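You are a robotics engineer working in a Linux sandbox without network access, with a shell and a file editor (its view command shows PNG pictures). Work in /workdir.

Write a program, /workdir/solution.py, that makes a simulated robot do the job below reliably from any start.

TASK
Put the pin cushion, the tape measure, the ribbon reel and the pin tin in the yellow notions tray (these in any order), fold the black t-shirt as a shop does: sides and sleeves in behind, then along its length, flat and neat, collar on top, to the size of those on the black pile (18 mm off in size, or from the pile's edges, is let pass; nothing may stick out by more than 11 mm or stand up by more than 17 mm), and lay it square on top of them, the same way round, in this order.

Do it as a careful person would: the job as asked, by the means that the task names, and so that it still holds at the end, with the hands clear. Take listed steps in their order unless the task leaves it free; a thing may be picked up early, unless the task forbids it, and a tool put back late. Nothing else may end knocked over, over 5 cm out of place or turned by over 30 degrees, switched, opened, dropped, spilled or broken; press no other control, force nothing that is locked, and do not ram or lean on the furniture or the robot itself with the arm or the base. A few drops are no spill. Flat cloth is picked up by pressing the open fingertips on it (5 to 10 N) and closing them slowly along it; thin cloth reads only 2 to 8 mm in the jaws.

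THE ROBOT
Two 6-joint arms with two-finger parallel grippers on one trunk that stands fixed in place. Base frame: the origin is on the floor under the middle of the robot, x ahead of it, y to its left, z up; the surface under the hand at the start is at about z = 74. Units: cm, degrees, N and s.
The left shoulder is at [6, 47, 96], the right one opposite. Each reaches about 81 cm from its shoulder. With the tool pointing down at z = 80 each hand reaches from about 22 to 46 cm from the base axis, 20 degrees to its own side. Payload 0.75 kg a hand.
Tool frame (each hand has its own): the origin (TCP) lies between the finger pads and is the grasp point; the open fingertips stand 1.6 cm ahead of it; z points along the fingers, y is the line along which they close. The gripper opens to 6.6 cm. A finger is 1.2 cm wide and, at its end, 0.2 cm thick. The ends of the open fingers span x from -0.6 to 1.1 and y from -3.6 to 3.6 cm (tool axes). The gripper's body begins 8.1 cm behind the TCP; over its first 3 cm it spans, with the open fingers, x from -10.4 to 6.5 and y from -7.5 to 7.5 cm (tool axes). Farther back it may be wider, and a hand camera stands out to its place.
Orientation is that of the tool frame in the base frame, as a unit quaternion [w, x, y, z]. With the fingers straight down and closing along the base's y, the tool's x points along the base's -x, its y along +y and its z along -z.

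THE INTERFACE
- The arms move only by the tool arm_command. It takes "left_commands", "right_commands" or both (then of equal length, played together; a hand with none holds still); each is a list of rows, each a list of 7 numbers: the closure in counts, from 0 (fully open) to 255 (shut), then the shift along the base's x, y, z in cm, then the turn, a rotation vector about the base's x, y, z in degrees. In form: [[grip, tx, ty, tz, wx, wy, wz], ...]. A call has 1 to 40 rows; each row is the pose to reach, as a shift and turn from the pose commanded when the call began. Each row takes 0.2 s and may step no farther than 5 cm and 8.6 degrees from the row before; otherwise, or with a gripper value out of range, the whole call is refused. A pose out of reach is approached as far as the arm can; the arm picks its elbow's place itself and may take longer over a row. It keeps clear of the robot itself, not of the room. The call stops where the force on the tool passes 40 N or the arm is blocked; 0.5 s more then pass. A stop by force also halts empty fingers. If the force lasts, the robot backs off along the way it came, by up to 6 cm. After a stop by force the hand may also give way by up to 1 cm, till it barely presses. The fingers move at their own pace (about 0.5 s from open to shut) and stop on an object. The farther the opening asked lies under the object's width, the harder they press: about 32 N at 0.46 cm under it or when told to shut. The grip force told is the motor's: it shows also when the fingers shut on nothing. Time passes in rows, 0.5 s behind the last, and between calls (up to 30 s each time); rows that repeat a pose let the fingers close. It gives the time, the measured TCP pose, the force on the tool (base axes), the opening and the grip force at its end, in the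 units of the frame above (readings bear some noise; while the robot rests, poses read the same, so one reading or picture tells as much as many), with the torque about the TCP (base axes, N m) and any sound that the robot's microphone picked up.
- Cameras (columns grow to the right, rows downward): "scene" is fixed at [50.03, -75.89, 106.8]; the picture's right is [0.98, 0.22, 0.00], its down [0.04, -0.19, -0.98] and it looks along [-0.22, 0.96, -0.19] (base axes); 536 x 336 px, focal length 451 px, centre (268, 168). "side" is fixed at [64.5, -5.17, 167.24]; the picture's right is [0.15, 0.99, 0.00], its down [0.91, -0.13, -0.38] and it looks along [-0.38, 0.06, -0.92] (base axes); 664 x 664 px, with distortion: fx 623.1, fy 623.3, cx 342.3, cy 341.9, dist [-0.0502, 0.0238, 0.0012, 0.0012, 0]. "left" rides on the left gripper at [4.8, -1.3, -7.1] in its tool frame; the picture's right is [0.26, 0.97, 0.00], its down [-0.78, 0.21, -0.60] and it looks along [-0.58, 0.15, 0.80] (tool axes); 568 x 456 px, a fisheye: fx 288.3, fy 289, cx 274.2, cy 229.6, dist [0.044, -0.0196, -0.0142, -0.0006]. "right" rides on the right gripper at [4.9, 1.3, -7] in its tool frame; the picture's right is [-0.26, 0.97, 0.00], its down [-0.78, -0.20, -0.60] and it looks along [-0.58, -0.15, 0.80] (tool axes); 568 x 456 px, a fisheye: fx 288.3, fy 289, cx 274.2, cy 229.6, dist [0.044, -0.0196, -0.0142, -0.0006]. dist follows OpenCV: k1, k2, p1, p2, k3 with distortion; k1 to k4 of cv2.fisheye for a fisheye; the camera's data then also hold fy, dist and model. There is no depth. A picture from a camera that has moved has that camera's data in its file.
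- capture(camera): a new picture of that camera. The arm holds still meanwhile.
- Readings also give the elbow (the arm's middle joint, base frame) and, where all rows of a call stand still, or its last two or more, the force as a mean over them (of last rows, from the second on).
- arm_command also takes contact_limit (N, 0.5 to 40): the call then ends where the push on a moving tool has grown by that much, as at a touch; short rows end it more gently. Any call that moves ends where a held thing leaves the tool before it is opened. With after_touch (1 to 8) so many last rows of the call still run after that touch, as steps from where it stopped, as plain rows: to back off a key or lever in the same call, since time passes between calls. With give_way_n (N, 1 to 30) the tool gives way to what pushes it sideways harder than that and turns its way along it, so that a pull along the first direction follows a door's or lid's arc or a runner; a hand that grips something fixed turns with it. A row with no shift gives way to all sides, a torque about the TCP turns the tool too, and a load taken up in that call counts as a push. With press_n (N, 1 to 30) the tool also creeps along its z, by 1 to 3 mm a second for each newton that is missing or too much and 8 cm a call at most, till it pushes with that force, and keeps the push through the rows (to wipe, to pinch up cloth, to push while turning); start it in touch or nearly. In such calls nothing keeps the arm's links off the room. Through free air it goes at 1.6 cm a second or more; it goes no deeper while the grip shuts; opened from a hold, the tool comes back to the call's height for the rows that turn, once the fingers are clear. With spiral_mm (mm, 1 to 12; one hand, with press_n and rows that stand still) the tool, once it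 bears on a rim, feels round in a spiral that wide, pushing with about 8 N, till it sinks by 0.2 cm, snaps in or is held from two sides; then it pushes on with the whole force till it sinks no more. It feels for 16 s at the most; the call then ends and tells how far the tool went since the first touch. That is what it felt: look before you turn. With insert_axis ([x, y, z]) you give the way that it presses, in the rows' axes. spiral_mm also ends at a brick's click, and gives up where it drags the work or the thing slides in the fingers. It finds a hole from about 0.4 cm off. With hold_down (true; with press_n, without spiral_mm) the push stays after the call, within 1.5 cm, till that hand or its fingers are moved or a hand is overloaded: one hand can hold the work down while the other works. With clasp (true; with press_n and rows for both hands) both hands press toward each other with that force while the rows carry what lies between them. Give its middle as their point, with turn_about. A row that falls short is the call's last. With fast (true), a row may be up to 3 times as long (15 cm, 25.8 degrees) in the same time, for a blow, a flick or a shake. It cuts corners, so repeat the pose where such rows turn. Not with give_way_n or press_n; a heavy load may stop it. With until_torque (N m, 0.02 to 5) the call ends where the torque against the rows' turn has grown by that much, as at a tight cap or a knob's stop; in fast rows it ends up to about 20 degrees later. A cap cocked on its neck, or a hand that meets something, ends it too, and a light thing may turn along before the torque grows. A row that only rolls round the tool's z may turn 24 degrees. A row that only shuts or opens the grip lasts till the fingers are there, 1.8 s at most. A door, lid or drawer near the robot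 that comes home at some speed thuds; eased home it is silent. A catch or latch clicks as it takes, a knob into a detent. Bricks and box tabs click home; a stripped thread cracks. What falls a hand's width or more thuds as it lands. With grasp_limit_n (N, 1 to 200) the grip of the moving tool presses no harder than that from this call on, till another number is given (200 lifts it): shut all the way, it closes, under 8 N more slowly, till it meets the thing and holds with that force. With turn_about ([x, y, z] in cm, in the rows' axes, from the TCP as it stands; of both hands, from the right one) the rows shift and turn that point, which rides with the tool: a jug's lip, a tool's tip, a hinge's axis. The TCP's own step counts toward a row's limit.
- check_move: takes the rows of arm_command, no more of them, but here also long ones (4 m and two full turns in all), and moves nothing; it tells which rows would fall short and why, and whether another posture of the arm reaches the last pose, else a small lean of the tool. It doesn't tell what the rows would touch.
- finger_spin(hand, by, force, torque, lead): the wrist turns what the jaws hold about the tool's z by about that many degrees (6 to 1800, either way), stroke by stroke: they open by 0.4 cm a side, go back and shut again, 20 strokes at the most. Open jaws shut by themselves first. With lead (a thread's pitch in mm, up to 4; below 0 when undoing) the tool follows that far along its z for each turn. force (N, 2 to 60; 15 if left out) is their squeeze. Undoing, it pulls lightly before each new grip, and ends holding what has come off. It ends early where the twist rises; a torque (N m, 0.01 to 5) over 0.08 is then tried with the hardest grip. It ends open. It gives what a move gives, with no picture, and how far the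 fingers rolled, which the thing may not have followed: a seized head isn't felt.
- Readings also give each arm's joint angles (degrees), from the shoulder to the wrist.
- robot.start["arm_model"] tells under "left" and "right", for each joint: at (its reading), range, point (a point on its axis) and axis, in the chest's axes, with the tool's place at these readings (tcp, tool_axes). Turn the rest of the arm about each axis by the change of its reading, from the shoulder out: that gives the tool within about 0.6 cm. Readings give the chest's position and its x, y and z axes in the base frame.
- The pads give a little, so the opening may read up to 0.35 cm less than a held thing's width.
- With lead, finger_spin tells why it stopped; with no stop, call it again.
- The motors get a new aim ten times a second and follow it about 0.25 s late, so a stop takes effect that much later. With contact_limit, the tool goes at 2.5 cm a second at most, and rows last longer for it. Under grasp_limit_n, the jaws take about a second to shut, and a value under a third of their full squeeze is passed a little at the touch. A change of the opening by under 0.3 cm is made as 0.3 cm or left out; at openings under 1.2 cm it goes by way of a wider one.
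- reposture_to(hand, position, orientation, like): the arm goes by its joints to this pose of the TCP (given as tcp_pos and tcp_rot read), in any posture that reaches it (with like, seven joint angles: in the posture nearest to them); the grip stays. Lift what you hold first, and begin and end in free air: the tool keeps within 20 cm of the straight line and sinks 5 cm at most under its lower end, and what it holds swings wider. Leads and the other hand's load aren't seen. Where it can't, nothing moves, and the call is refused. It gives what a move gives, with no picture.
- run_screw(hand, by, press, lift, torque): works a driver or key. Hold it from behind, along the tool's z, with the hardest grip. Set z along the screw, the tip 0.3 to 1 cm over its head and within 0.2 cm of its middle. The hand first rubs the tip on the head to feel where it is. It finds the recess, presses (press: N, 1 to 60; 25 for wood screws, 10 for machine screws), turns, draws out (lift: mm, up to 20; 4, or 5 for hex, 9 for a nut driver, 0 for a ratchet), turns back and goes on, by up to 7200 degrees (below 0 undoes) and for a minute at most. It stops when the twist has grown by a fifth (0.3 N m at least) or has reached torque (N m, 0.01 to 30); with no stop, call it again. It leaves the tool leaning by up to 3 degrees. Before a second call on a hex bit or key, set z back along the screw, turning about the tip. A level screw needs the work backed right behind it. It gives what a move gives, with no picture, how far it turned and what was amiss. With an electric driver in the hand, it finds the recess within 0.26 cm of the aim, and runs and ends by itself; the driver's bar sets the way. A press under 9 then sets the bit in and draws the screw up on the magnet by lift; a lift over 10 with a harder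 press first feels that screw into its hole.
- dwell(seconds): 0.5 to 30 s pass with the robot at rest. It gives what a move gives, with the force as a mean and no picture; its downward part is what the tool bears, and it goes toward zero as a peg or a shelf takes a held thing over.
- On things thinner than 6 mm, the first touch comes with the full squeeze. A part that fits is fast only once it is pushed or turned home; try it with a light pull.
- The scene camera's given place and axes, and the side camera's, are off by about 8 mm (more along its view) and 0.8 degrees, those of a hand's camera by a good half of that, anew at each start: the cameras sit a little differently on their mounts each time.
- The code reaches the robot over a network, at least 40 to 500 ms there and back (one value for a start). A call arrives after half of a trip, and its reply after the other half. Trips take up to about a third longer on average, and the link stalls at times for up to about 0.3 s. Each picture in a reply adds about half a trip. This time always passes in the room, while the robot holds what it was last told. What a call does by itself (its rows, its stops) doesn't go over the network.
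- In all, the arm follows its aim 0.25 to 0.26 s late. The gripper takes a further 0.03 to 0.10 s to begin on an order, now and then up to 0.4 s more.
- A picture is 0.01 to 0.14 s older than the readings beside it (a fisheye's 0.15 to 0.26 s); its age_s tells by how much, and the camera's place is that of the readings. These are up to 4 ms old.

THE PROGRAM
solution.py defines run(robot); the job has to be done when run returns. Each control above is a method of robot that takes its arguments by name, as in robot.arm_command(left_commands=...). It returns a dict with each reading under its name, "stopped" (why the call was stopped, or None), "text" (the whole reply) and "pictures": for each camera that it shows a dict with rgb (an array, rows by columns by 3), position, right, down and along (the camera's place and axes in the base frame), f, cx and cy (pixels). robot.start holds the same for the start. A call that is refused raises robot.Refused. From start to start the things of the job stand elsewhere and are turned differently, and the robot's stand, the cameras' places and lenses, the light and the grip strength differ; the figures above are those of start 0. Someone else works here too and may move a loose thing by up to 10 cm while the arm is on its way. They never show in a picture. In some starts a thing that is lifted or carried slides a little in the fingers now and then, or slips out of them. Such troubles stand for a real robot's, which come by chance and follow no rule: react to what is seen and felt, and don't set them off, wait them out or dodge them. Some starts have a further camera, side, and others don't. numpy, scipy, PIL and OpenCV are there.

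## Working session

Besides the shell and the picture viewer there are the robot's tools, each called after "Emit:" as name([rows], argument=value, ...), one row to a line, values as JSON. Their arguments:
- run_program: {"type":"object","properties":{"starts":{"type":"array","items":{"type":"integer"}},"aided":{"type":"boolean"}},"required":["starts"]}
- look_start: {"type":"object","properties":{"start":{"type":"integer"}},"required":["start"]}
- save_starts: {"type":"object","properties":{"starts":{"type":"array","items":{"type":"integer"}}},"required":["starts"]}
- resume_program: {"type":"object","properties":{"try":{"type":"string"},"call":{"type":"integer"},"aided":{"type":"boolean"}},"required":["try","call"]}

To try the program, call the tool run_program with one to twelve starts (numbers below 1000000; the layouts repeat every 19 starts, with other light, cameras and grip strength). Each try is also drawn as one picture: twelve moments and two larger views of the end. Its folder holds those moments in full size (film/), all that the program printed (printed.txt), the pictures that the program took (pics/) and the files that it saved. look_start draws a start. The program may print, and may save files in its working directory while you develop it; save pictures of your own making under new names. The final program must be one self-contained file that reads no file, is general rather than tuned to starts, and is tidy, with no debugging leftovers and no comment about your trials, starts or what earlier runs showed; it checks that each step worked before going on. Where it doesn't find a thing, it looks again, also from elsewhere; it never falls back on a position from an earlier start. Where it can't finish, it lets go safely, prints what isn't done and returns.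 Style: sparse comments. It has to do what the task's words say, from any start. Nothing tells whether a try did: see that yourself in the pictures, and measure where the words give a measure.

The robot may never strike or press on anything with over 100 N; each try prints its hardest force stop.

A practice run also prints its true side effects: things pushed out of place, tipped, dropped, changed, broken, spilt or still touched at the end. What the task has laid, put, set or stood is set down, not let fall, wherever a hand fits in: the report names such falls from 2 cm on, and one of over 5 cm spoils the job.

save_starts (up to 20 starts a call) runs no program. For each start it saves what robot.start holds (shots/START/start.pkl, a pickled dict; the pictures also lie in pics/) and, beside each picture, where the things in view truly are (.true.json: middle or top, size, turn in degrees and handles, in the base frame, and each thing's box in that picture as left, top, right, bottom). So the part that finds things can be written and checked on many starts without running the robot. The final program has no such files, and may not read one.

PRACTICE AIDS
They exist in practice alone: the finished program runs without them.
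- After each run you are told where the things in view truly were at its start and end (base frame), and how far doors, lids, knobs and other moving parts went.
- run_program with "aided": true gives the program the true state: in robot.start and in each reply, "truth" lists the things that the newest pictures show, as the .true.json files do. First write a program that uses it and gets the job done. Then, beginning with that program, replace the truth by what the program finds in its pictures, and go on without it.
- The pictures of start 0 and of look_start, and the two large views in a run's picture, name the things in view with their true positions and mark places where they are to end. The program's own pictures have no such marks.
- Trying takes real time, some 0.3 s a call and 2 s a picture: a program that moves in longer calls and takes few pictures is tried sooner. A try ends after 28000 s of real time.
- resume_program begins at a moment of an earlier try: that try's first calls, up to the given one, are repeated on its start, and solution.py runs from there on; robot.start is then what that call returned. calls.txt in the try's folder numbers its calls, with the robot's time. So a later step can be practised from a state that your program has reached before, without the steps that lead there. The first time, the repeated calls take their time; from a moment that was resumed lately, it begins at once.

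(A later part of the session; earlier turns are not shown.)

```bash
cd /workdir; cat dev/e_fold.py
```

```text
# ---------------------------------------------------------------- folding

FOLDED = np.array([23.3, 20.4])
PATIENCE = 760.0


def inward(hand, yaw, tilt=24):
    """Closing along the heading yaw and leaning off the other hand, so that the two fit side by side."""
    return tool(yaw - 90 * SIDE[hand], tilt)


class Folder(Spreader):

    def pat(self, pats, z=TABLE):
        """pats: {hand: [(xy, rot)]}. Presses the open fingertips down there to set the creases."""
        paths = {h: [] for h in pats}
        for h in pats:
            for xy, rot in pats[h]:
                lean = 0.9 * norm(leaning(h, at(xy, z), rot).apply([0, 0, 1.0])[:2])
                paths[h] += [(at(xy, z + lean + dz), rot, counts(5.0)) for dz in (5.5, 1.5, -0.3, -0.3, 5.5)]
        self.arms.move(paths)

    def outline_frame(self, yaw, size):
        """Frame in the middle of the oblong silhouette, with its length and its width."""
        chart = self.chart
        core = chart.grown(chart.grown(self.mask, -2), 2)
        middle, angle, *_ = chart.box(core)
        pose, size = fit_rectangle(outline(chart, self.mask)[None], (*middle, yaw + wrap(angle - yaw, 90)), np.array(size), 3.0)
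        frame = Frame(pose, pose[2])
        ahead = frame.local(chart.xy[self.mask])[:, 0]
        return Frame(frame.place((ahead.max() + ahead.min()) / 2, 0), pose[2]), np.ptp(ahead) + chart.cell, size[1] + chart.cell

    def end_of(self, frame, left, sign):
        """How far ahead (sign 1) or back (sign -1) the silhouette reaches on a line along the frame."""
        points = frame.local(self.chart.xy[self.mask])
        return sign * (np.max(sign * points[np.abs(points[:, 1] - left) < 0.7, 0], initial=-99) + self.chart.cell / 2)

    def side_of(self, frame, ahead, sign):
        """How far to the left (sign 1) or the right (sign -1) the silhouette reaches, for each step along the frame."""
        points = frame.local(self.chart.xy[self.mask])
        return np.array([np.max(sign * points[np.abs(points[:, 0] - a) < 0.5, 1], initial=0) for a in ahead]) + self.chart.cell / 2

    def flip(self, hand, tip, frame, across, ahead=None, closing=None):
        """Pegs a tip of the silhouette and lays it over in a low arc, as a mirror at across / 2 from the frame's axis would."""
        arms, s = self.arms, SIDE[hand]
        into = self.corner(tip)[1]
        rot = level_tool(hand, tip, (into if closing is None else closing) + 90)
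        if not self.pegs({hand: (tip, into, rot)}, 2.0):
            return
        start, yaw = arms.aim[hand][0][:2], yaw_of(rot)
        here = frame.local(start)
        goal = frame.place(here[0] if ahead is None else ahead, s * min(across - s * here[1], s * here[1] - 2))
        turn, lean = np.clip(wrap(2 * (frame.yaw - yaw)), -90, 90), 0 if ahead is None else 15
        low = 1.3 + np.clip(2 * (distance(hand, goal) - 70.5), 0, 4)
        arc = [(at(start + a * (goal - start), TABLE + 0.27 * norm(goal - start) * (1 - abs(2 * a - 1) ** 1.6) + low * min(1, 4 * a)),
                tool(yaw + a * turn, lean * a, frame.yaw + 90 * s), None) for a in np.linspace(0, 1, 9)[1:]]
        self.bear({hand: arc}, [hand], step=3)
        self.let_go([hand], 2.5)

    def fold_sleeves(self, frame):
        """Returns the frame between the collar's tips, with both sleeves laid over the back."""
        goal = Frame((np.clip(64.5, self.near + 35, self.near + 40.5), 0), 0)
        for _ in range(3):
            if norm(frame.origin - goal.origin) > 2:
                step = Frame((max(goal.origin[0], frame.origin[0] - 7), 0), 0)
                self.shove(frame, step, max(self.near + 4, 32) - step.origin[0], 12)
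                self.survey()
                frame = self.fit_shape() or step
        for h, s in SIDE.items():
            for _ in range(3):
                self.flip(h, self.extreme(turned([0.25, s], frame.yaw)), frame, 21.0)
                self.survey()
                side = self.side_of(frame, np.arange(-4, -19, -1), s)
                log("SIDES", side[::2].round(1))
                if side.max() < 12.3:
                    break
            else:
                raise Slip("a sleeve would not stay folded in")
        return frame

    def fold_sides(self, frame):
        """Slides the hem onto the table and lays its corners over."""
        goal = Frame((max(self.near + 2.5, 28) + LENGTH, 0), 0)
        self.shove(frame, goal, 63.5 - goal.origin[0], 8.5, 0.7)
        self.survey()
        back = self.end_of(goal, 0, -1)
        levels = np.r_[back + np.arange(43, 24, -2), back + 5]
        left, right = self.side_of(goal, levels, 1), self.side_of(goal, levels, -1)
        slope, middle = np.polyfit(levels - back, (left - right) / 2, 1, w=np.r_[np.ones(10), 2.0 * (left[-1] + right[-1] > 28)])
        frame = Frame(goal.place(back, middle), np.degrees(np.arctan(slope)))
        log("HEM", frame.origin, frame.yaw, left[-1], right[-1])
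        for h, s in SIDE.items():
            for _ in range(3):
                tip = self.extreme(turned([-0.4, s], frame.yaw))
                log("CORNER", h, frame.local(tip))
                if s * frame.local(tip)[1] > 11.6:
                    self.flip(h, tip, frame, 18.8, 0.9, frame.yaw - 75 * s)
                    self.survey()

    def fold_lengthwise(self):
        frame, length, width = self.outline_frame(0, (46, 21))
        sides = np.array([self.side_of(frame, np.arange(19, -22, -2), s) for s in (1, -1)])
        lefts = {h: s * (width / 2 - 2.2) for h, s in SIDE.items()}
        hem = {h: self.end_of(frame, lefts[h], -1) for h in HANDS}
        log("STRIP", frame.origin, frame.yaw, length, width, hem, sides[:, ::2].round(1))
        side_shot(self.arms)
        if length < LENGTH - 4 or abs(width - FOLDED[1]) > 2.3 or np.abs(sides - width / 2).max() > 2:
            raise Slip("the sides are not folded in straight")
        if not self.pegs({h: (frame.place(hem[h], lefts[h]), frame.yaw, inward(h, frame.yaw)) for h in HANDS}, 2.0):
            raise Slip("the hem could not be pinched")
        line = Frame(frame.place((24 - frame.origin[0]) / along(frame.yaw)[0], 0), frame.yaw)
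        top = length / 2 - np.mean(list(hem.values())) - 10.5
        self.carry(lefts, [(line, 2.5, 5), (line, -1, 20), (line, 0.3 * top, 20), (line, top - 12, 14)], rest=2)
        line, top = self.collar_end(line, top)
        self.carry(lefts, [(line, top - 8.2, 9), (line, top - 3.4, 4), (line, top - 1.3, 1.8)], step=2)
        self.lay_down(HANDS, line.yaw)

    def carry(self, lefts, points, step=3.0, **options):
        """Moves both hands side by side through points (frame, ahead, height over the table)."""
        self.bear({h: [(at(f.place(ahead, lefts[h]), TABLE + z), inward(h, f.yaw), None) for f, ahead, z in points]
                   for h in HANDS}, step=step, **options)

    def collar_end(self, line, top):
        """Looks past the held hem: the line through the middle of the shoulders, and how far along it the collar ends."""
        chart = Chart(top - 6, top + 6, -15, 15, 0.2)
        window = Chart(0, 1, 0, 1, 0.2)
        window.xy, window.x = line.origin + turned(chart.xy, line.yaw), chart.x
        black = np.ones(chart.x.shape, bool)
        for h in HANDS:
            colour, seen = self.eyes.picture(h).top(window, TABLE + 0.5)
            black &= dark(colour) | ~seen
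        points = chart.xy[chart.blobs(chart.grown(chart.grown(black, -0.2), 0.2), 1)[0]]
        end = points[:, 0].max()
        band = points[np.abs(points[:, 0] - end + 3.8) < 0.6, 1]
        log("COLLAR end", top, end, band.min(), band.max(), line.place(end, (band.min() + band.max()) / 2))
        if abs(end - top) > 5 or not 17 < np.ptp(band) < 24:
            return line, top
        return Frame(line.place(0, (band.min() + band.max()) / 2), line.yaw), end

    def bundle(self):
        """Frame, length and width of the folded shirt on the table."""
        self.survey()
        frame, length, width = self.outline_frame(0, (24, 21))
        widest = np.abs(frame.local(self.chart.xy[self.mask])[:, 1]).max()
        log("BUNDLE", frame.origin, frame.yaw, length, width, widest)
        side_shot(self.arms)
        if not 21 < length < 28 or abs(width - FOLDED[1]) > 2.2 or widest > width / 2 + 2:
            raise Slip("the shirt is not folded to size")
        return frame, length, width

    def turn_round(self):
        """Sets the creases, twists the folded shirt half round under one hand, and slides it away to make room for the pile."""
        frame, length, width = self.bundle()
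        self.pat({h: [(frame.place(a, s * (width / 2 - 1.3)), inward(h, frame.yaw)) for a in (length / 2 - 4.5, length / 2 - 13.5)]
                  for h, s in SIDE.items()})
        self.arms.rest("right")
        spot = np.array([max(self.near + 12, 44), 7.0])
        rot = level_tool("left", frame.origin, radial("left", frame.origin))
        self.arms.move({"left": [(at(frame.origin, TABLE + z), rot, OPEN) for z in (8, 3, 0.9)]
                        + [(at(spot, TABLE + z), rot, None) for z in (0.8, 3, 5)]}, step=2.5)
        yaw = radial("left", spot) - 95
        self.arms.move({"left": [(at(spot, TABLE + z), tool(yaw), OPEN) for z in (5, 2.5, 0.8)]})
        self.arms.move({"left": [(at(spot, TABLE + 0.8), tool(yaw + a), None) for a in np.linspace(0, 189 - frame.yaw, 5)[1:]]
                        + [(at(spot, TABLE + z), None, None) for z in (3, 8)]}, step=2.5, turn=6)
        frame = self.bundle()[0]
        goal = Frame((self.pile.station[0] + 28, 0), 0)
        self.shove(frame, goal, 62 - goal.origin[0], 8, 0.9)
        frame, *size = self.bundle()
        self.pile.beside = frame.origin, frame.yaw, np.array(size) / 2
        self.arms.rest("left")

    def fold(self):
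        """Folds the shirt, beginning anew where a step fails."""
        while self.arms.reply["time_s"] < PATIENCE:
            try:
                log("STEP")
                if frame := self.advance():
                    log("FLAT")
                    self.fold_sides(self.fold_sleeves(frame))
                    self.fold_lengthwise()
                    return self.turn_round()
            except Slip as slip:
                log("SLIP", slip)
                if not any(map(self.holds, HANDS)):
                    self.arms.withdraw()
        raise Trouble("the shirt could not be folded neatly")


# ---------------------------------------------------------------- onto the pile

INSET, BITE = 4.8, 3.6


def edge_on(hand, yaw, pitch, dip):
    """Fingers pointing at the other hand and dipping, then turned over about the line between the hands."""
    return Rot.from_euler("yz", [pitch, yaw], degrees=True) * tool(0, 90 - dip, -90 * SIDE[hand])


class Stacker(Folder):

    def scoop(self, frame, ahead, press):
        """Slips a finger under each side of the folded shirt and shuts on it; returns the pitch that the reach demands."""
        down, shut, opening, dip = {}, {}, 6.4, 56
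        sides = {h: self.side_of(frame, [ahead], s)[0] for h, s in SIDE.items()}
        lag = min(range(0, -31, -3), key=lambda pitch: sum(
            Posture(h, at(frame.place(ahead, s * (sides[h] - BITE)), TABLE), edge_on(h, frame.yaw, pitch, dip)).lack()
            for h, s in SIDE.items()))
        for h, s in SIDE.items():
            rot = edge_on(h, frame.yaw, lag, dip)
            closing = rot.apply([0, -s, 0])

            def pose(inside, width, dz):
                xy = frame.place(ahead, s * (sides[h] - inside))
                return at(xy, pressing(h, xy, rot) + dz) + width / 2 * closing, rot, counts(width)

            down[h] = [pose(-1, opening, dz) for dz in (7, 2, 0.5, -press)]
            shut[h] = [pose(k * (BITE + 1) - 1, (1 - k) * opening, 0.8 * max(k - 0.35, 0) - press) for k in np.linspace(0, 1, 7)[1:]]
        self.grasp(down, shut)
        return lag

    def take_bundle(self):
        """Takes the open end by both sides; the jaws' opening tells whether they have all its layers."""
        for press in (0.5, 0.75, 1.0):
            frame, length, width = self.bundle()
            lag = self.scoop(frame, INSET - length / 2, press)
            grips = np.array([frame.local(self.arms.aim[h][0][:2]) for h in HANDS])
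            log("TAKE", lag, grips, [self.arms.width(h) for h in HANDS])
            if min(map(self.arms.width, HANDS)) > 0.3:
                return Frame(frame.place(*grips.mean(0)), frame.yaw), np.ptp(grips[:, 1]) / 2, lag, width
            self.let_go(HANDS, 6.4)
        raise Slip("the folded shirt could not be taken up")

    def turn_over(self, half, points, **options):
        """Moves both hands, twice half apart, through points (frame, ahead, height over the table, pitch, dip)."""
        self.bear({h: [(at(f.place(ahead, s * half), TABLE + z), edge_on(h, f.yaw, pitch, dip), None)
                       for f, ahead, z, pitch, dip in points] for h, s in SIDE.items()}, lean=False, **options)

    def lay_on_pile(self):
        """Hangs the folded shirt taut from its open end and lays it on the pile fold first, which turns it face up."""
        pile, arms = self.pile, self.arms
        frame, half, lag, width = self.take_bundle()
        goal, end = Frame(pile.top(), pile.top()[2]), FOLDED[0] / 2
        top, high = pile.height, pile.height + FOLDED[0] + 1.6 - INSET
        log("TOP", pile.top(), pile.mark)
        pile.beside = None
        try:
            self.turn_over(half, [(frame, -1.5, 5, lag + 8, 40)], step=3)
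            self.turn_over(width / 2 - 0.2, [(frame, -3.5, 12, lag + 35, 18)], step=3, rest=2)
            half = norm(arms.tip("left") - arms.tip("right")) / 2 + 0.1
            log("TAUT", width / 2 - 0.2, half)
            self.turn_over(half, [(frame, -4.5, 20, lag + 62, 3), (frame, -5, high + 3, 75, 0),
                                  (goal, -end - 0.4, high + 3, 80, 12)], step=3, rest=3)
            side_shot(arms, "scene")
            self.turn_over(half, [(goal, -end - 0.4, high, 85, 12), (goal, 2.1 - end, high - 2.5, 95, 10),
                                  (goal, end - INSET - 4.5, top + 5.5, 150 + lag, -12),
                                  (goal, end - INSET + 0.8, top + 1.5, 175 + lag, -25)], step=2)
        except Slip:
            arms.move({h: [(at(arms.aim[h][0], TABLE + 14), None, None)] for h in HANDS}, lean=False)
            raise
        finally:
            self.slip_out(goal.yaw)
        return goal

    def slip_out(self, yaw):
        """Opens the fingers, draws them out sideways and turns the hands back."""
        paths = {}
        for h, s in SIDE.items():
            tip, rot = self.arms.aim[h]
            up, back = rot.apply([0, 1.0, 0]), -rot.apply([0, 0, 1.0])
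            up *= np.sign(up[2])
            paths[h] = [(tip + 1.3 * up + far * back, None, counts(2.6)) for far in (0, 5)] + [(tip + 8 * back + 8 * UP, None, None)]
            paths[h] += [(None, tool(yaw, 45, yaw - 90 * s) * Rot.from_euler("z", s * roll, degrees=True), None) for roll in (-100, 0)]
        self.arms.move(paths, lean=False, step=2.5)

    def smooth(self, goal):
        """Pats the shirt on the pile flat, from its middle out to its sides."""
        z, last = TABLE + self.pile.height - 0.2, max(-9.7, self.near - 0.5 - goal.origin[0])
        flanks = {h: [(goal.place(a, 5.5 * s), tool(goal.yaw - 90 * s)) for a in (-5, 1)] for h, s in SIDE.items()}
        self.arms.rest("left")
        self.pat({"right": [(goal.place(a, 0), tool(goal.yaw)) for a in (6.5, 2, -2, -6, last)] + flanks["right"]}, z)
        self.arms.rest("right")
        self.pat({"left": flanks["left"]}, z)
        self.pat({h: [(goal.place(a, 8 * s), inward(h, goal.yaw)) for a in (-7.2, 4.8, -1.2)] for h, s in SIDE.items()}, z)
        self.arms.rest("left")

    def inspect(self, goal):
        """The size of the shirt's outline on the pile; it has to lie there square and face up."""
        edge, patch, raised = self.pile.sight()
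        edge = raised(edge, self.pile.height + 1.1)
        pose, size = fit_rectangle(edge[None], (*goal.origin, goal.yaw), FOLDED, 3.0)
        out = off_square(edge, pose[:2], pose[2], size / 2).max()
        log("ONPILE", goal.local(pose[:2]), pose[2] - goal.yaw, size, out, len(patch) and goal.local(raised(patch, self.pile.height + 2).mean(0)))
        side_shot(self.arms)
        side_shot(self.arms, "scene")
        if not len(patch) or np.abs(size - FOLDED).max() > 3 or out > 2.5 or norm(pose[:2] - goal.origin) > 2:
            raise Slip("the shirt does not lie neatly on the pile")
        return size

    def take_off(self):
        """Gets the shirt into the left hand, from on the pile or beside it, and holds it out of the pile's way."""
        arms, pile = self.arms, self.pile
        arms.withdraw()
        for _ in range(3):
            middle = pile.pose[:2]
            if not self.gather({"left": (middle, level_tool("left", middle, 0))}, pile.height):
                self.let_go(["left"])
                self.survey()
                edge = outline(self.chart, self.mask)
                crowded = 3 * np.maximum(6 - off_square(edge, middle, pile.pose[2], pile.size / 2), 0)
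                tips = {h: edge[np.argmin(np.linalg.norm(edge - SHOULDER[h][:2], axis=1) + crowded)] for h in HANDS}
                hand = "left" if distance("left", tips["left"]) < 67 else "right"
                arms.rest(other(hand))
                if self.pinch({hand: self.corner(tips[hand], 2.5)}) and hand == "right":
                    arms.move({hand: [(arms.aim[hand][0] + 35 * UP, None, None), (at(middle, TABLE + 35), None, None),
                                      (at(middle, TABLE + pile.height + 5), None, None)]})
            if self.holds("left"):
                arms.move({"left": [(at(arms.aim["left"][0], 128), None, None), ((42, 22, 130), tool(-30, 50), None)]})
                pile.beside = None
                return
            arms.withdraw()
        raise Trouble("the shirt could not be taken up anew")

    def stack(self):
        """Folds the shirt and lays it on the pile; if it does not land well, it is taken off and folded anew."""
        pile = self.pile
        while True:
            self.fold()
            pile.fetch()
            try:
                goal = self.lay_on_pile()
                self.smooth(goal)
                return pile.topped(self.inspect(goal))
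            except Slip as slip:
                log("SLIP", slip)
                if self.arms.reply["time_s"] > PATIENCE:
                    pile.topped(FOLDED)
                    raise
            self.take_off()
            pile.measure()
            pile.slide(pile.home, np.array([4, 4, 16]))
```

```bash
cd /workdir; cat dev/d_a_pile.py
```

```text
# ---------------------------------------------------------------- the pile

SLAB, RIM, GYRATION = 2.07, 1.2, 10.2
SQUARE = np.array([[1, 1], [1, -1], [-1, -1], [-1, 1]])


def outline(chart, mask):
    contour = max(cv2.findContours(mask.astype(np.uint8), cv2.RETR_EXTERNAL, cv2.CHAIN_APPROX_NONE)[0], key=len)
    return chart.xy[contour[:, 0, 1], contour[:, 0, 0]]


def long_axis(points):
    return heading(np.linalg.eigh(np.cov(points.T))[1][:, -1])


def fit_rectangle(layers, pose, size, give):
    """Pose (x, y, heading) and size of the rectangle that the nearest of each point's layers lies on."""
    def misses(v):
        off = off_square(layers, v[:2], v[2], v[3:] / 2).min(0)
        return np.r_[np.sign(off) * np.sqrt(np.log1p((off / 0.5) ** 2)), (v[:2] - pose[:2]), (v[3:] - size) / give]

    v = least_squares(misses, np.r_[pose, size], max_nfev=40).x
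    return v[:3], v[3:]


def pushed(pose, size, face, lever, slant, travel, opening=JAWS):
    """The pile's pose, and the fingers' place and heading, after a push that far right of a face's middle."""
    half = np.where(face % 2, size[1], size[0]) / 2 + RIM
    turn = np.degrees(travel * (lever * np.cos(np.radians(slant)) - half * np.sin(np.radians(slant))) / GYRATION ** 2)
    way = pose[..., 2] + 90 * face + turn
    middle = pose[..., :2] + (travel * np.sinc(turn / 360))[..., None] * along(way + slant - turn / 2)
    lever = np.clip(lever, opening / 2 - 7.9, 7.9 - opening / 2)
    fingers = middle - half[..., None] * along(way) - lever[..., None] * along(way + 90)
    return np.concatenate([middle, (pose[..., 2] + turn)[..., None]], -1), fingers, way


def strain(hand, fingers, way):
    """The price of a push in a heading: some where the fingers have to lean, much where they cannot get to."""
    offset = fingers - SHOULDER[hand][:2]
    reach = np.linalg.norm(offset, axis=-1)
    limit = 61.5 + np.clip(4.5 + 13 * (offset * along(way)).sum(-1) / reach, 0, 4.5)
    return 0.12 * np.maximum(reach - 59.5, 0) + 0.4 * np.maximum(np.maximum(reach - limit, 29.5 - fingers[..., 0]), 0) ** 2


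class Pile:
    """The pile is beyond the left hand's reach, so it is slid to where both hands can lay the shirt on it, and back."""

    def __init__(self, arms, eyes, near, pose):
        self.arms, self.eyes, self.near = arms, eyes, near
        self.pose, self.size, self.height = np.array(pose, float), np.array([22.6, 20.2]), 3 * SLAB
        self.home, self.print, self.mark, self.beside, self.overhang = None, None, None, None, 0.0
        self.station = np.array([np.clip(39, near + 9, near + 19), -6, 0])

    def corners(self):
        return self.pose[:2] + turned(SQUARE * self.size / 2, self.pose[2])

    def sight(self):
        """From a picture from above: the pile's outline and its print, and a function that places such points at a height."""
        yaw = radial("right", self.pose) - 10
        picture, = self.eyes.look({"right": (at(self.pose[:2] - 7 * along(yaw), TABLE + 37), tool(yaw, -6))})
        chart = Chart.around(self.pose, 32, 0.2)
        colour, seen = picture.top(chart, TABLE)
        seen &= chart.x > self.near + 0.5
        if self.beside:
            seen &= off_square(chart.xy, *self.beside) > 0.6
        solid = ndimage.binary_fill_holes(chart.grown(chart.grown(dark(colour) & seen, 0.8), -0.8))
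        blobs = chart.blobs(chart.grown(chart.grown(solid, -1.5), 1.5), 150)
        if not blobs:
            raise Trouble("the pile is not to be seen")
        blob = min(blobs, key=lambda b: norm(chart.xy[b].mean(0) - self.pose[:2]))
        edge = outline(chart, blob)
        bright = chart.grown(blob, -1.0) & seen & (shade(colour) > 1.25 * np.median(shade(colour)[blob]))
        patches = chart.blobs(chart.grown(chart.grown(bright, -0.6), 0.6), 15)
        foot, high = picture.place[:2], picture.place[2] - TABLE
        return (edge[chart.sample(chart.grown(seen, -0.8), edge) > 0.5], chart.xy[patches[0]] if patches else [],
                lambda points, z: foot + (points - foot) * (1 - z / high))

    def measure(self):
        """Fits the pile's box to its outline, and notes the place and the axis of the print on top."""
        for _ in range(3):
            before = self.pose
            edge, patch, raised = self.sight()
            layers = np.array([raised(edge, z) for z in (1.0, self.height / 2, self.height - 0.8)])
            middle, _, yaw = cv2.minAreaRect(layers[1].astype(np.float32))
            axis = before[2] + wrap(long_axis(patch) - before[2], 180) if len(patch) else before[2]
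            self.print = np.r_[raised(patch, self.height).mean(0), axis] if len(patch) else None
            guess = np.r_[middle, axis + wrap(yaw - axis, 90)] if self.top() is self.pose else self.top()
            self.pose, size = fit_rectangle(layers, guess, self.size + self.overhang, 0.4 if self.home is None else 0.02)
            self.size = size - self.overhang
            if norm(self.pose[:2] - before[:2]) < 4:
                break

    def find(self):
        """Measures the pile where it stands; the print lies toward the fold, away from the collar."""
        self.measure()
        if self.print is not None:
            if (self.print[:2] - self.pose[:2]) @ along(self.pose[2]) > 0:
                self.pose[2] = wrap(self.pose[2] + 180)
            self.mark = np.r_[turned(self.print[:2] - self.pose[:2], -self.pose[2]), wrap(self.print[2] - self.pose[2], 180)]
        self.home = self.pose.copy()

    def top(self):
        """The pose of the top shirt, told by its print."""
        if self.mark is None or self.print is None:
            return self.pose
        yaw = self.pose[2] + wrap(self.print[2] - self.mark[2] - self.pose[2], 180)
        return np.r_[self.print[:2] - turned(self.mark[:2], yaw), yaw]

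    def options(self, poses, pushes, goal):
        """For each pose and push: the pose that it leads to, its price, and the hand that makes it."""
        face, lever, slant, travel = pushes.T
        strains = np.zeros((2, len(poses), len(pushes)))
        for share in (0, 0.5, 1):
            ends, fingers, way = pushed(poses[:, None], self.size, face, lever, slant, share * travel)
            strains = np.maximum(strains, [strain(h, fingers - 2 * (share == 0) * along(way), way) for h in HANDS])
        strains[0] += 100 * (self.arms.grip["left"] == SHUT)
        astray = (ends[..., 0] < min(self.near + 14, goal[0] - 2)) | (ends[..., 1] > max(goal[1], self.pose[1]) + 3)
        astray |= ends[..., 1] < min(goal[1], self.pose[1]) - 5
        if self.beside:
            astray |= (ends[..., 1] > -28) & (ends[..., 0] + 0.13 * np.abs(ends[..., 2]) > max(goal[0] + 3, self.pose[0] * (self.pose[1] > -28)))
        price = 1 + (0.015 + 0.0005 * abs(slant)) * travel + ((ends[..., 2] - poses[:, 2:]) / 100) ** 2 + strains.min(0)
        price += 0.06 * np.maximum(ends[..., 0] - goal[0] - 5, 0) + 50 * astray
        return ends, price, 1 - strains[::-1].argmin(0)

    def plan(self, goal, leeway):
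        """The first push (hand, face, lever, slant, travel) on the cheapest way to a pose; None if no push is worth making."""
        def left_over(poses):
            return 1.5 * ((wrap(poses - goal) / leeway) ** 2).sum(-1)

        cell = leeway / 2
        travels = cell[0] * np.array([1, 2, 3, 4.5, 6, 8, 10.5, 14])
        pushes = np.array(list(product(range(4), np.linspace(-6.9, 6.9, 7), (-14, 0, 14), travels)))
        pushes = pushes[abs(pushed(np.zeros(3), self.size, *pushes.T)[0][:, 2]) < 75]
        poses, costs, firsts = self.pose[None], np.zeros(1), np.zeros((1, 0))
        best, least, visited = None, left_over(self.pose), []
        for depth in range(9):
            ends, price, hands = self.options(poses, pushes, goal)
            firsts = np.repeat(firsts, len(pushes), 0) if depth else np.c_[hands[0], pushes]
            poses, costs = ends.reshape(-1, 3), (costs[:, None] + price).ravel()
            total = costs + left_over(poses)
            if total.min() < least:
                best, least = firsts[total.argmin()], total.min()
            keep = np.flatnonzero((costs + 1 < least) & (costs < costs.min() + 4))
            keep = keep[np.argsort(costs[keep])]
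            cells, cheapest = np.unique(np.round(wrap(poses[keep] - goal) / cell) @ [1, 1e3, 1e6], return_index=True)
            keep = keep[cheapest[~np.isin(cells, visited)]]
            keep, visited = keep[np.argsort(total[keep])[:2500]], np.r_[visited, cells]
            if not len(keep):
                break
            poses, costs, firsts = poses[keep], costs[keep], firsts[keep]
        return None if best is None else (HANDS[int(best[0])], *best[1:])

    def push(self, hand, face, lever, slant, travel):
        """Pushes with the flanks of both open fingers, tips below the lowest shirt's rim, which also keeps the shirts in line."""
        arms = self.arms
        opening = JAWS
        for _ in range(2):
            ends, fingers, ways = pushed(self.pose, self.size, face, lever, slant, np.linspace(0, travel, 9), opening)
            fingers, ways = np.vstack([fingers[0] - 3 * along(ways[0]), fingers]), np.r_[ways[0], ways]
            flip = 180 * (abs(wrap(ways[5] - radial(hand, fingers[5]))) > 110)
            rots = [leaning(hand, at(xy, TABLE), tool(way + flip, 17, way)) for xy, way in zip(fingers, ways)]
            slopes = np.abs([rot.as_matrix()[2, :2] for rot in rots])
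            opening = min(opening, 0.45 / (slopes[:, 1].max() + 1e-6))
        path = [(at(xy, TABLE + 0.2 + slope @ [0.9, opening / 2]), rot, counts(opening)) for xy, rot, slope in zip(fingers, rots, slopes)]
        start, rot, _ = path[0]
        if arms.move({hand: [(at(start, TABLE + 18), rot, counts(opening)), (start + 3 * UP, rot, None), path[0]]}):
            arms.move({hand: path[1:]}, step=1.4, turn=4, rest=1)
        got = int(np.linalg.norm(fingers - arms.tip(hand)[:2], axis=1).argmin())
        self.last = arms.tip(hand), ways[got], opening
        end = arms.aim[hand][0] - at(2.5 * along(ways[got]), -0.3)
        arms.move({hand: [(end, None, None), (at(end, TABLE + 17), None, None)]})
        if hand == "left":
            arms.rest(hand)
        self.pose = ends[max(got - 1, 0)]
        self.measure()

    def slide(self, goal, leeway):
        """Pushes the pile to a pose; returns how many times the leeway is left."""
        for _ in range(14):
            push = self.plan(goal, leeway)
            if push is None:
                break
            self.push(*push)
        return norm(wrap(self.pose - goal) / leeway)

    def fetch(self):
        """Brings the pile before the robot, with its collars away."""
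        if self.home is None:
            self.find()
        else:
            self.measure()
        if self.slide(self.station, np.array([2, 4, 8])) > 2.2:
            raise Trouble("the pile could not be slid within reach")

    def topped(self, size):
        """Notes that one more shirt, of that size, lies on the pile."""
        self.overhang, self.height, self.mark = np.maximum(size - self.size, 0), self.height + SLAB, None

    def put_back(self):
        if self.home is not None:
            self.measure()
            self.slide(self.home, np.array([4, 4, 16]))
            if self.slide(self.home, np.array([0.9, 0.9, 3.5])) > 5:
                raise Trouble("the pile could not be slid back to its place")
```

```bash
cd /workdir; cat dev/c_notions.py; cat dev/b_vision.py
```

```text
# ---------------------------------------------------------------- notions and tray

def red(c):
    return (c[..., 0] > 2 * c[..., 1:].max(-1)) & (c[..., 0] > 0.3)


def teal(c):
    return (c[..., 1] > 1.45 * c[..., 0]) & (c[..., 2] > 0.8 * c[..., 1]) & (c[..., 2] < 1.13 * c[..., 1]) & (c[..., 1] > 0.3)


def blue(c):
    return (c[..., 2] > 1.2 * c[..., 0]) & (c[..., 2] > 1.13 * c[..., 1]) & (c[..., 2] > 0.45)


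def yellow(c):
    return (c[..., 2] < 0.6 * c[..., 1]) & (c[..., 1] > 0.6 * c[..., 0]) & (c[..., 0] > 0.5)


# name: colour, height of the middle of the coloured part, area from above
NOTIONS = {"pin cushion": (red, 2.0, 16.5), "tape measure": (teal, 1.1, 20.0),
           "ribbon reel": (None, 2.2, 18.0), "pin tin": (blue, 1.0, 17.5)}
TRAY_HALF, TRAY_RIM, TRAY_FLOOR, TRAY_SPOT = 8.5, 3.0, 0.4, 3.4


def reel_in(picture, chart):
    """The reel shows as a small dark hole in a white disc."""
    colour, seen = picture.top(chart, TABLE + NOTIONS["ribbon reel"][1])
    n = len(chart.disc(2.0)) // 2
    radius = np.hypot(*np.mgrid[-n:n + 1, -n:n + 1]) * chart.cell
    hole, rim, disc = radius < 0.35, (radius > 0.7) & (radius < 0.95), (radius > 0.7) & (radius < 1.95)
    grey = shade(colour)
    white = (grey > 0.75) & (colour.min(-1) > 0.75 * colour.max(-1)) & seen
    contrast = cv2.erode(grey, rim.astype(np.uint8)) - cv2.filter2D(grey, -1, hole / hole.sum())
    contrast[~seen | (cv2.filter2D(white.astype(np.float32), -1, disc / disc.sum()) < 0.85)] = 0
    if contrast.max() < 0.15:
        return None
    peak = chart.xy.reshape(-1, 2)[contrast.argmax()]
    near = (np.linalg.norm(chart.xy - peak, axis=-1) < 0.6) & (contrast > 0.5 * contrast.max())
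    return chart.xy[near].mean(0), 0.0


def notion_in(picture, chart, name):
    test, height, area = NOTIONS[name]
    if test is None:
        return reel_in(picture, chart)
    colour, seen = picture.top(chart, TABLE + height)
    patch = chart.grown(chart.grown(test(colour) & seen, 0.6), -0.6)
    for blob in chart.blobs(patch, 0.4 * area):
        if 0.65 * area < chart.area(blob) < 2.2 * area and seen[chart.grown(blob, 0.3)].all():
            return chart.xy[blob].mean(0), chart.box(blob)[1]
    return None


def tray_in(picture, chart):
    colour, seen = picture.top(chart, TABLE + TRAY_RIM / 2)
    for blob in chart.blobs(yellow(colour) & seen, 100)[:1]:
        middle, yaw, length, width = chart.box(blob)
        if 2 * TRAY_HALF - 0.8 < width and length < 2 * TRAY_HALF + 3.5 and chart.area(blob) > 0.8 * length * width:
            return middle, yaw
    return None


def best_sighting(pictures, find):
    """Of what find() makes of each picture, that which was seen most nearly from above."""
    found = [(p, find(p)) for p in pictures]
    found = [(norm(p.place[:2] - f[0]) / (p.place[2] - TABLE), f) for p, f in found if f]
    if len(found) > 2:
        middle = np.median([f[0] for _, f in found], axis=0)
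        found = [item for item in found if norm(item[1][0] - middle) < 3] or found
    return min(found, key=lambda item: item[0])[1] if found else None


def off_square(points, middle, yaw, half):
    """Distance of points from a square; negative inside."""
    d = np.abs(turned(np.asarray(points) - middle, -yaw)) - half
    return np.linalg.norm(np.maximum(d, 0), axis=-1) + np.minimum(d.max(-1), 0)


class Notions:
    """The left hand's work: notions into the tray, and the tray out of the shirt's way and back."""

    hand = "left"

    def __init__(self, arms, eyes, pictures, near, left_end):
        self.arms, self.eyes = arms, eyes
        self.chart = Chart(near, near + 58, -25, left_end, 0.2)
        self.aside = left_end - TRAY_HALF - 1.5
        self.things = {n: best_sighting(pictures, lambda p: notion_in(p, self.chart, n)) for n in NOTIONS}
        self.tray = best_sighting(pictures, lambda p: tray_in(p, self.chart))
        self.home = None

    def search(self, what, find, guess):
        """Looks where a thing was last seen, then from elsewhere."""
        views = [] if guess is None else [(guess[0], 30, radial(self.hand, guess[0]) + 20), (guess[0], 36, -5)]
        views += [((42, 12), 40, -15), ((55, 28), 38, -10), ((36, 30), 40, 10), ((56, 6), 38, -40)]
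        for xy, height, yaw in views:
            found = find(self.eyes.look_at(self.hand, np.array(xy, float), height, yaw))
            if found:
                return found
        raise Trouble("the %s is not to be seen" % what)

    def find(self, name):
        self.things[name] = self.search(name, lambda p: notion_in(p, self.chart, name), self.things[name])
        return self.things[name]

    def find_tray(self):
        middle, yaw = self.search("tray", lambda p: tray_in(p, self.chart), self.tray)
        known = self.tray[1] if self.tray else 0.0
        self.tray_moved((middle, known + wrap(yaw - known, 90)))
        self.home = self.home or self.tray

    def tray_moved(self, tray):
        """Notes the tray's new place, and that of the notions in it."""
        if self.home:
            turn = tray[1] - self.tray[1]
            for name in filter(self.in_tray, NOTIONS):
                xy, axis = self.things[name]
                self.things[name] = tray[0] + turned(xy - self.tray[0], turn), axis + turn
        self.tray = tray

    def in_tray(self, name):
        return self.things[name] is not None and off_square(self.things[name][0], *self.tray, TRAY_HALF) < -1.5

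    def loose(self):
        return [n for n in NOTIONS if not self.in_tray(n)]

    def clear_away(self, aside=True):
        self.find_tray()
        for name in NOTIONS:
            if self.things[name] is None:
                self.find(name)
        for _ in range(12):
            blocking = self.make_room() if aside else []
            if not self.loose():
                picture = self.eyes.look_at(self.hand, self.tray[0], 30, radial(self.hand, self.tray[0]) + 15)
                for name in NOTIONS:
                    self.things[name] = notion_in(picture, self.chart, name) or self.find(name)
            if self.loose():
                self.put_in_tray((blocking or self.loose())[0])
            elif not blocking:
                return
        raise Trouble("not in the tray: " + ", ".join(self.loose()))

    def make_room(self):
        """Slides the tray to the far left, unless notions lie in the way: those are returned."""
        middle, yaw = self.tray
        if middle[1] > min(self.aside, 38) - 2.5 and abs(wrap(yaw, 90)) < 15 and middle[0] > 57:
            return []
        blocking = None
        for x in (64, 66, 62, 68, 60):
            goal, turn = np.array([x, min(self.aside, 40)]), wrap(-yaw, 90)
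            swept = [(middle + s * (goal - middle), yaw + s * turn) for s in np.linspace(0.1, 1, 10)]
            blocking = [n for n in self.loose() if min(off_square(self.things[n][0], *t, TRAY_HALF) for t in swept) < 3.2]
            if not blocking:
                self.slide_tray(goal, yaw + turn, 2.0)
                break
        return blocking

    def put_back_tray(self):
        if self.home:
            self.find_tray()
            self.slide_tray(*self.home, 1.5)

    def slide_tray(self, goal, goal_yaw, within):
        hand, arms = self.hand, self.arms
        for _ in range(4):
            middle, yaw = self.tray
            turn = goal_yaw - yaw
            if norm(goal - middle) < within and abs(turn) < 8:
                return
            walls = [(middle + 8.3 * along(n), goal + 8.3 * along(n + turn), n) for n in yaw + 90 * np.arange(4)]
            start, end, normal = min(walls, key=lambda w: max(distance(hand, w[0]), distance(hand, w[1])))
            closing = radial(hand, start) + wrap(normal + 90 - radial(hand, start), 180)
            z, spin = TABLE + 1.0, Rot.from_euler("z", turn, degrees=True)
            rot = leaning(hand, at(start, z), tool(closing))
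            rot = spin.inv() * leaning(hand, at(end, z), spin * rot)
            arms.go(hand, at(start, z + 6), rot, counts(2.6))
            arms.reach(hand, at(start, z))
            arms.go(hand, grip=SHUT, grasp_limit_n=200)
            if 0.05 < arms.width(hand) < 1.5:
                arms.go(hand, at(end, z + 0.6), spin * rot, step=1.6, turn=3)
                arms.reach(hand, at(end, z))
                self.tray_moved((goal, goal_yaw))
            arms.go(hand, grip=counts(2.6))
            arms.go(hand, arms.aim[hand][0] + 7 * UP)
            self.find_tray()
        if norm(goal - self.tray[0]) > 2.5 * within or abs(goal_yaw - self.tray[1]) > 22:
            raise Trouble("the tray could not be slid to its place")

    def free_spot(self):
        """The farthest free quarter of the tray that the hand reaches."""
        middle, yaw = self.tray
        taken = [self.things[n][0] for n in NOTIONS if self.in_tray(n)]
        spots = [middle + turned([TRAY_SPOT, TRAY_SPOT], yaw + 90 * k) for k in range(4)]
        room = [min([norm(s - t) for t in taken] + [5.5]) for s in spots]
        reach = [distance(self.hand, s) for s in spots]
        return spots[max(range(4), key=lambda k: (reach[k] < 67, room[k], reach[k]))]

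    def grasp_for(self, name, spot):
        """Yaw and tilt of the tool that keep the fingers off the neighbours and reach both places."""
        hand = self.hand
        xy, axis = self.things[name]
        outward = radial(hand, xy)
        turns = wrap(axis - outward, 90) + np.array([0, -90, 90]) if name == "pin tin" else np.arange(-90, 91, 10)
        others = [self.things[n][0] for n in NOTIONS if n != name]
        options = []
        for yaw in outward + turns:
            fingers = xy + np.outer([-4.3, 4.3], along(yaw + 90))
            room = min([norm(f - o) - 2.7 for f in fingers for o in others] + [*off_square(fingers, *self.tray, TRAY_HALF), 1.8])
            for tilt in range(0, 36, 3):
                poses = (at(xy, TABLE), tool(yaw, tilt)), (at(spot, TABLE), tool(radial(hand, spot), tilt))
                lack = sum(Posture(hand, *pose).lack(1.6) for pose in poses)
                options.append((lack - room + 0.004 * abs(yaw - outward) + 0.02 * tilt, yaw, tilt))
        return min(options)[1:]

    def put_in_tray(self, name):
        hand, arms = self.hand, self.arms
        spot, z = self.free_spot(), TABLE + 0.55
        for _ in range(4):
            before = self.things[name][0]
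            yaw, tilt = self.grasp_for(name, spot)
            back = -tool(yaw, tilt).apply([0, 0, 1.0])
            picture, = self.eyes.look({hand: (at(before, z) + 10 * back, tool(yaw, tilt))})
            self.things[name] = notion_in(picture, Chart.around(before, 14, 0.1), name) or self.find(name)
            if norm(self.things[name][0] - before) < 1.5:
                break
        if self.in_tray(name):
            return
        yaw, tilt = self.grasp_for(name, spot)
        ahead = 0.6 * np.tan(np.radians(tilt))
        grasp = at(self.things[name][0] + ahead * along(yaw), z + 0.01 * tilt)
        arms.reach(hand, grasp + 3.5 * UP, tool(yaw, tilt))
        arms.go(hand, arms.aim[hand][0] - 3.5 * UP, step=2)
        arms.go(hand, grip=SHUT, grasp_limit_n=22)
        width, height = arms.width(hand), arms.tip(hand)[2]
        if 2.8 < width < 5.8:
            yaw = radial(hand, spot)
            goal = at(spot + ahead * along(yaw), height + TRAY_FLOOR)
            over = height + TRAY_RIM + 1.2
            carried = arms.move({hand: [(at(grasp, over), None, None), (at(goal, over), tool(yaw, tilt), None)]}, step=3.2)
            if carried and arms.width(hand) > 2.5:
                arms.go(hand, goal - 0.15 * UP, step=2)
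                self.things[name] = spot, 0.0
            elif arms.width(hand) > 2.5:
                arms.go(hand, at(arms.tip(hand), height), contact_limit=8)
        arms.go(hand, grip=counts(width + 1.2) if width > 2.8 else OPEN)
        arms.go(hand, at(arms.aim[hand][0], TABLE + 9))


# ---------------------------------------------------------------- cameras

class Chart:
    """A grid over a part of the table, indexed [x, y]."""

    def __init__(self, x0, x1, y0, y1, cell):
        self.origin, self.cell = np.array([x0, y0], float), cell
        self.xy = np.stack(np.meshgrid(np.arange(x0, x1, cell), np.arange(y0, y1, cell), indexing="ij"), -1)
        self.x, self.y = self.xy[..., 0], self.xy[..., 1]

    @classmethod
    def around(cls, p, half, cell):
        return cls(p[0] - half, p[0] + half, p[1] - half, p[1] + half, cell)

    def disc(self, radius):
        n = int(round(radius / self.cell))
        return (np.hypot(*np.mgrid[-n:n + 1, -n:n + 1]) <= n + 0.3).astype(np.uint8)

    def grown(self, mask, by):
        change = cv2.dilate if by > 0 else cv2.erode
        return change(mask.astype(np.uint8), self.disc(abs(by))) > 0

    def area(self, mask):
        return float(mask.sum()) * self.cell ** 2

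    def blobs(self, mask, least):
        """The connected parts of a mask with their holes filled, largest first."""
        labels, count = ndimage.label(mask)
        sizes = np.bincount(labels.ravel(), minlength=count + 1)[1:] * self.cell ** 2
        return [ndimage.binary_fill_holes(labels == i + 1) for i in np.argsort(-sizes) if sizes[i] >= least]

    def box(self, mask):
        """Middle, heading of the longer side, length and width of the smallest rectangle round a mask."""
        middle, (a, b), angle = cv2.minAreaRect(self.xy[mask].astype(np.float32))
        return np.array(middle), wrap(angle + 90 * (b > a), 180), max(a, b) + self.cell, min(a, b) + self.cell

    def sample(self, image, points):
        index = (np.asarray(points, float) - self.origin) / self.cell
        return ndimage.map_coordinates(image.astype(float), np.moveaxis(index, -1, 0), order=1, mode="nearest")


class Picture:
    """A picture from a hand's fisheye camera."""

    def __init__(self, data, hand, tip, rot):
        self.hand, self.rgb = hand, np.ascontiguousarray(data["rgb"])
        self.focal, self.centre = np.array([data["f"], data["fy"]]), np.array([data["cx"], data["cy"]]) - 0.5
        self.lens = np.r_[np.asarray(data["dist"])[::-1], 1.0]
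        self.read_place = np.array(data["position"], float)
        self.read_axes = np.array([data["right"], data["down"], data["along"]], float)
        turn, shift = Posture(hand, tip, rot).response(self.read_place)
        mount = rot.as_matrix()
        self.turn, self.shift = np.hstack([turn, np.radians(mount), 0 * mount]), np.hstack([shift, 0 * mount, mount])

    def correct(self, errors):
        """errors: six joint offsets, then the turn and the shift of the camera on its mount."""
        self.place = self.read_place + self.shift @ errors
        self.axes = Rot.from_rotvec(self.turn @ errors).apply(self.read_axes)

    def prepare(self, errors, clear):
        self.correct(errors)
        self.clear, self.white = clear, np.ones(3, np.float32)
        colour, seen = self.top(Chart(32, 80, -80, 45, 1.5), TABLE)
        colour = colour[seen & (colour.min(-1) > 0.55 * colour.max(-1))]
        if len(colour):
            bright = colour.sum(1)
            self.white = np.median(colour[bright >= 0.7 * np.percentile(bright, 90)], axis=0)
        return self

    def pixels(self, points):
        p = (points - self.place) @ self.axes.T
        r = np.hypot(p[..., 0], p[..., 1]) + 1e-9
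        angle = np.arctan2(r, p[..., 2])
        scale = np.where(angle < 1.25, angle * np.polyval(self.lens, angle ** 2), 9.0) / r
        return p[..., :2] * scale[..., None] * self.focal + self.centre

    def rays(self, pixels):
        p = (pixels - self.centre) / self.focal
        angle = r = np.hypot(p[:, 0], p[:, 1]) + 1e-9
        for _ in range(12):
            angle = r / np.polyval(self.lens, angle ** 2)
        return np.c_[p * (np.sin(angle) / r)[:, None], np.cos(angle)]

    def top(self, chart, z):
        """The view from above of the plane at height z: colours relative to the table's, and what is in sight."""
        uv = self.pixels(np.dstack([chart.xy, np.full(chart.x.shape, z)])).astype(np.float32)
        colour = cv2.remap(self.rgb, uv, None, cv2.INTER_LINEAR).astype(np.float32) / self.white
        return colour, cv2.remap(self.clear, uv, None, cv2.INTER_NEAREST) > 0


def matched_rays(pictures, clear):
    """Pairs of pictures and the rays, in camera axes, of features that both show."""
    sift, features = cv2.SIFT_create(600, contrastThreshold=0.02), []
    for p in pictures:
        points, codes = sift.detectAndCompute(cv2.cvtColor(p.rgb, cv2.COLOR_RGB2GRAY), clear[p.hand])
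        if len(points) > 5:
            codes = np.sqrt(codes / codes.sum(1, keepdims=True))
            features.append((pictures.index(p), p.rays(np.array([k.pt for k in points])), codes))
    pairs, rays = [], []
    for (i, rays_i, codes_i), (j, rays_j, codes_j) in combinations(features, 2):
        if norm(pictures[i].read_place - pictures[j].read_place) > 4:
            gap = np.sqrt(np.maximum(2 - 2 * codes_i @ codes_j.T, 0))
            best = gap.argmin(1)
            first, second = np.partition(gap, 1, axis=1)[:, :2].T
            for k in np.flatnonzero((first < 0.75 * second) & (gap.argmin(0)[best] == np.arange(len(best)))):
                pairs.append((i, j))
                rays.append((rays_i[k], rays_j[best[k]]))
    return np.array(pairs, int).reshape(-1, 2), np.array(rays).reshape(-1, 2, 3)


def fit_errors(pictures, clear):
    """The errors of joints and camera mounts that make matched rays meet, and how many then do."""
    pairs, rays = matched_rays(pictures, clear)
    spread = np.tile([0.5, 0.4, 0.6, 2, 2, 2, 0.4, 0.4, 0.4, 0.3, 0.3, 0.3], 2)

    def misses(errors):
        for p in pictures:
            p.correct(errors.reshape(2, 12)[HANDS.index(p.hand)])
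        places, axes = np.array([p.place for p in pictures]), np.array([p.axes for p in pictures])
        a, b = np.einsum("nki,nkij->knj", rays, axes[pairs])
        base = places[pairs[:, 0]] - places[pairs[:, 1]]
        na, nb = np.cross(base, a), np.cross(base, b)
        return pictures[0].focal[0] * (na * b).sum(1) / np.sqrt((na * na + nb * nb).sum(1))

    def cost(errors, scale):
        miss = misses(errors) / scale
        return np.r_[0.7 * np.sign(miss) * np.sqrt(np.log1p(miss ** 2)), errors / spread]

    errors = np.zeros(24)
    for scale in (8, 4, 2, 1, 0.6):
        errors = least_squares(cost, errors, args=(scale,), max_nfev=6).x
    return dict(zip(HANDS, errors.reshape(2, 12))), int((np.abs(misses(errors)) < 1).sum())


class Eyes:
    """Takes pictures with the hands' cameras, which it first calibrates together with the arms."""

    TOUR = [((38, 52, 104), 10, -5, 10), ((46, 40, 96), -50, 15, 20), ((40, 30, 108), 20, -15, 20),
            ((45, 22, 100), 60, -10, 60), ((30, 18, 94), -20, 25, -20), ((40, 20, 93), -100, 0, 0),
            ((44, 18, 97), -60, -12, -60), ((33, 14, 112), -15, 0, 0)]

    def __init__(self, arms):
        self.arms = arms

    def shot(self, hand):
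        return Picture(self.arms.robot.capture(camera=hand)["pictures"][hand], hand, *self.arms.reading(hand))

    def calibrate(self):
        pictures = []
        for lift in (0, 5):
            for (x, y, z), yaw, tilt, toward in self.TOUR:
                self.arms.move({h: [((x, s * y, z + lift), tool(s * yaw, tilt, s * toward), OPEN)]
                                for h, s in SIDE.items()}, rest=3)
                pictures += [self.shot(h) for h in HANDS]
            self.clear = {h: self.past_fingers([p.rgb for p in pictures if p.hand == h]) for h in HANDS}
            self.errors, matches = fit_errors(pictures, self.clear)
            if matches > 250:
                break
        self.arms.offsets = {h: self.errors[h][:6] for h in HANDS}
        return [p.prepare(self.errors[p.hand], self.clear[p.hand]) for p in pictures]

    @staticmethod
    def past_fingers(images):
        """The pixels that the open fingers and the lens's rim leave free: those are dark in all pictures."""
        grey = [cv2.GaussianBlur(image.max(2), (0, 0), 1.2) for image in images]
        brightest = np.max([g / np.percentile(g, 90) for g in grey], axis=0)
        blind = cv2.dilate((brightest < 0.55).astype(np.uint8), np.ones((9, 9)))
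        blind[[0, 1, -2, -1], :] = blind[:, [0, 1, -2, -1]] = 1
        return 1 - blind

    def picture(self, hand):
        return self.shot(hand).prepare(self.errors[hand], self.clear[hand])

    def look(self, poses):
        """Brings the open hands to poses {hand: (tip, rot)} and takes a picture with each."""
        self.arms.move({h: [(p, r, OPEN)] for h, (p, r) in poses.items()}, rest=2)
        return [self.picture(h) for h in poses]

    def look_at(self, hand, xy, height, yaw):
        """A picture from a camera about that high over the table, with xy between the fingers."""
        return self.look({hand: (at(xy - 0.1 * height * along(yaw), TABLE + height - 9), tool(yaw))})[0]


def shade(colour):
    return colour.mean(-1)


def pale(colour):
    return (shade(colour) > 0.6) & (colour.min(-1) > 0.75 * colour.max(-1))


def dark(colour):
    return (shade(colour) < 0.56) & (colour.max(-1) - colour.min(-1) < 0.17)


def votes(pictures, chart, z, test):
    """For each cell, the share of the pictures that see it in which it passes the test, and their number."""
    views = [p.top(chart, z) for p in pictures]
    count = np.sum([seen for _, seen in views], axis=0)
    return np.sum([test(colour) & seen for colour, seen in views], axis=0) / np.maximum(count, 1), count


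def table_edges(pictures):
    """x of the table's near edge and y of its left end."""
    chart = Chart(14, 80, -45, 56, 0.25)
    share, count = votes(pictures, chart, TABLE, lambda colour: ~dark(colour))
    top, seen = (share > 0.6) & (count > 0), count > 0
    middle = np.abs(chart.y[0]) < 40
    rows = top[:, middle].sum(1) / np.maximum(seen[:, middle].sum(1), 1)
    off = np.flatnonzero((rows < 0.3) & (chart.x[:, 0] < 42))
    near = chart.x[off[-1] + 1, 0] if len(off) else chart.x[0, 0]
    deep = chart.x[:, 0] > near + 4
    columns = top[deep].sum(0) / np.maximum(seen[deep].sum(0), 1)
    off = np.flatnonzero((columns < 0.4) & (chart.y[0] > 30))
    return near, chart.y[0, off[0] if len(off) else -1]
```

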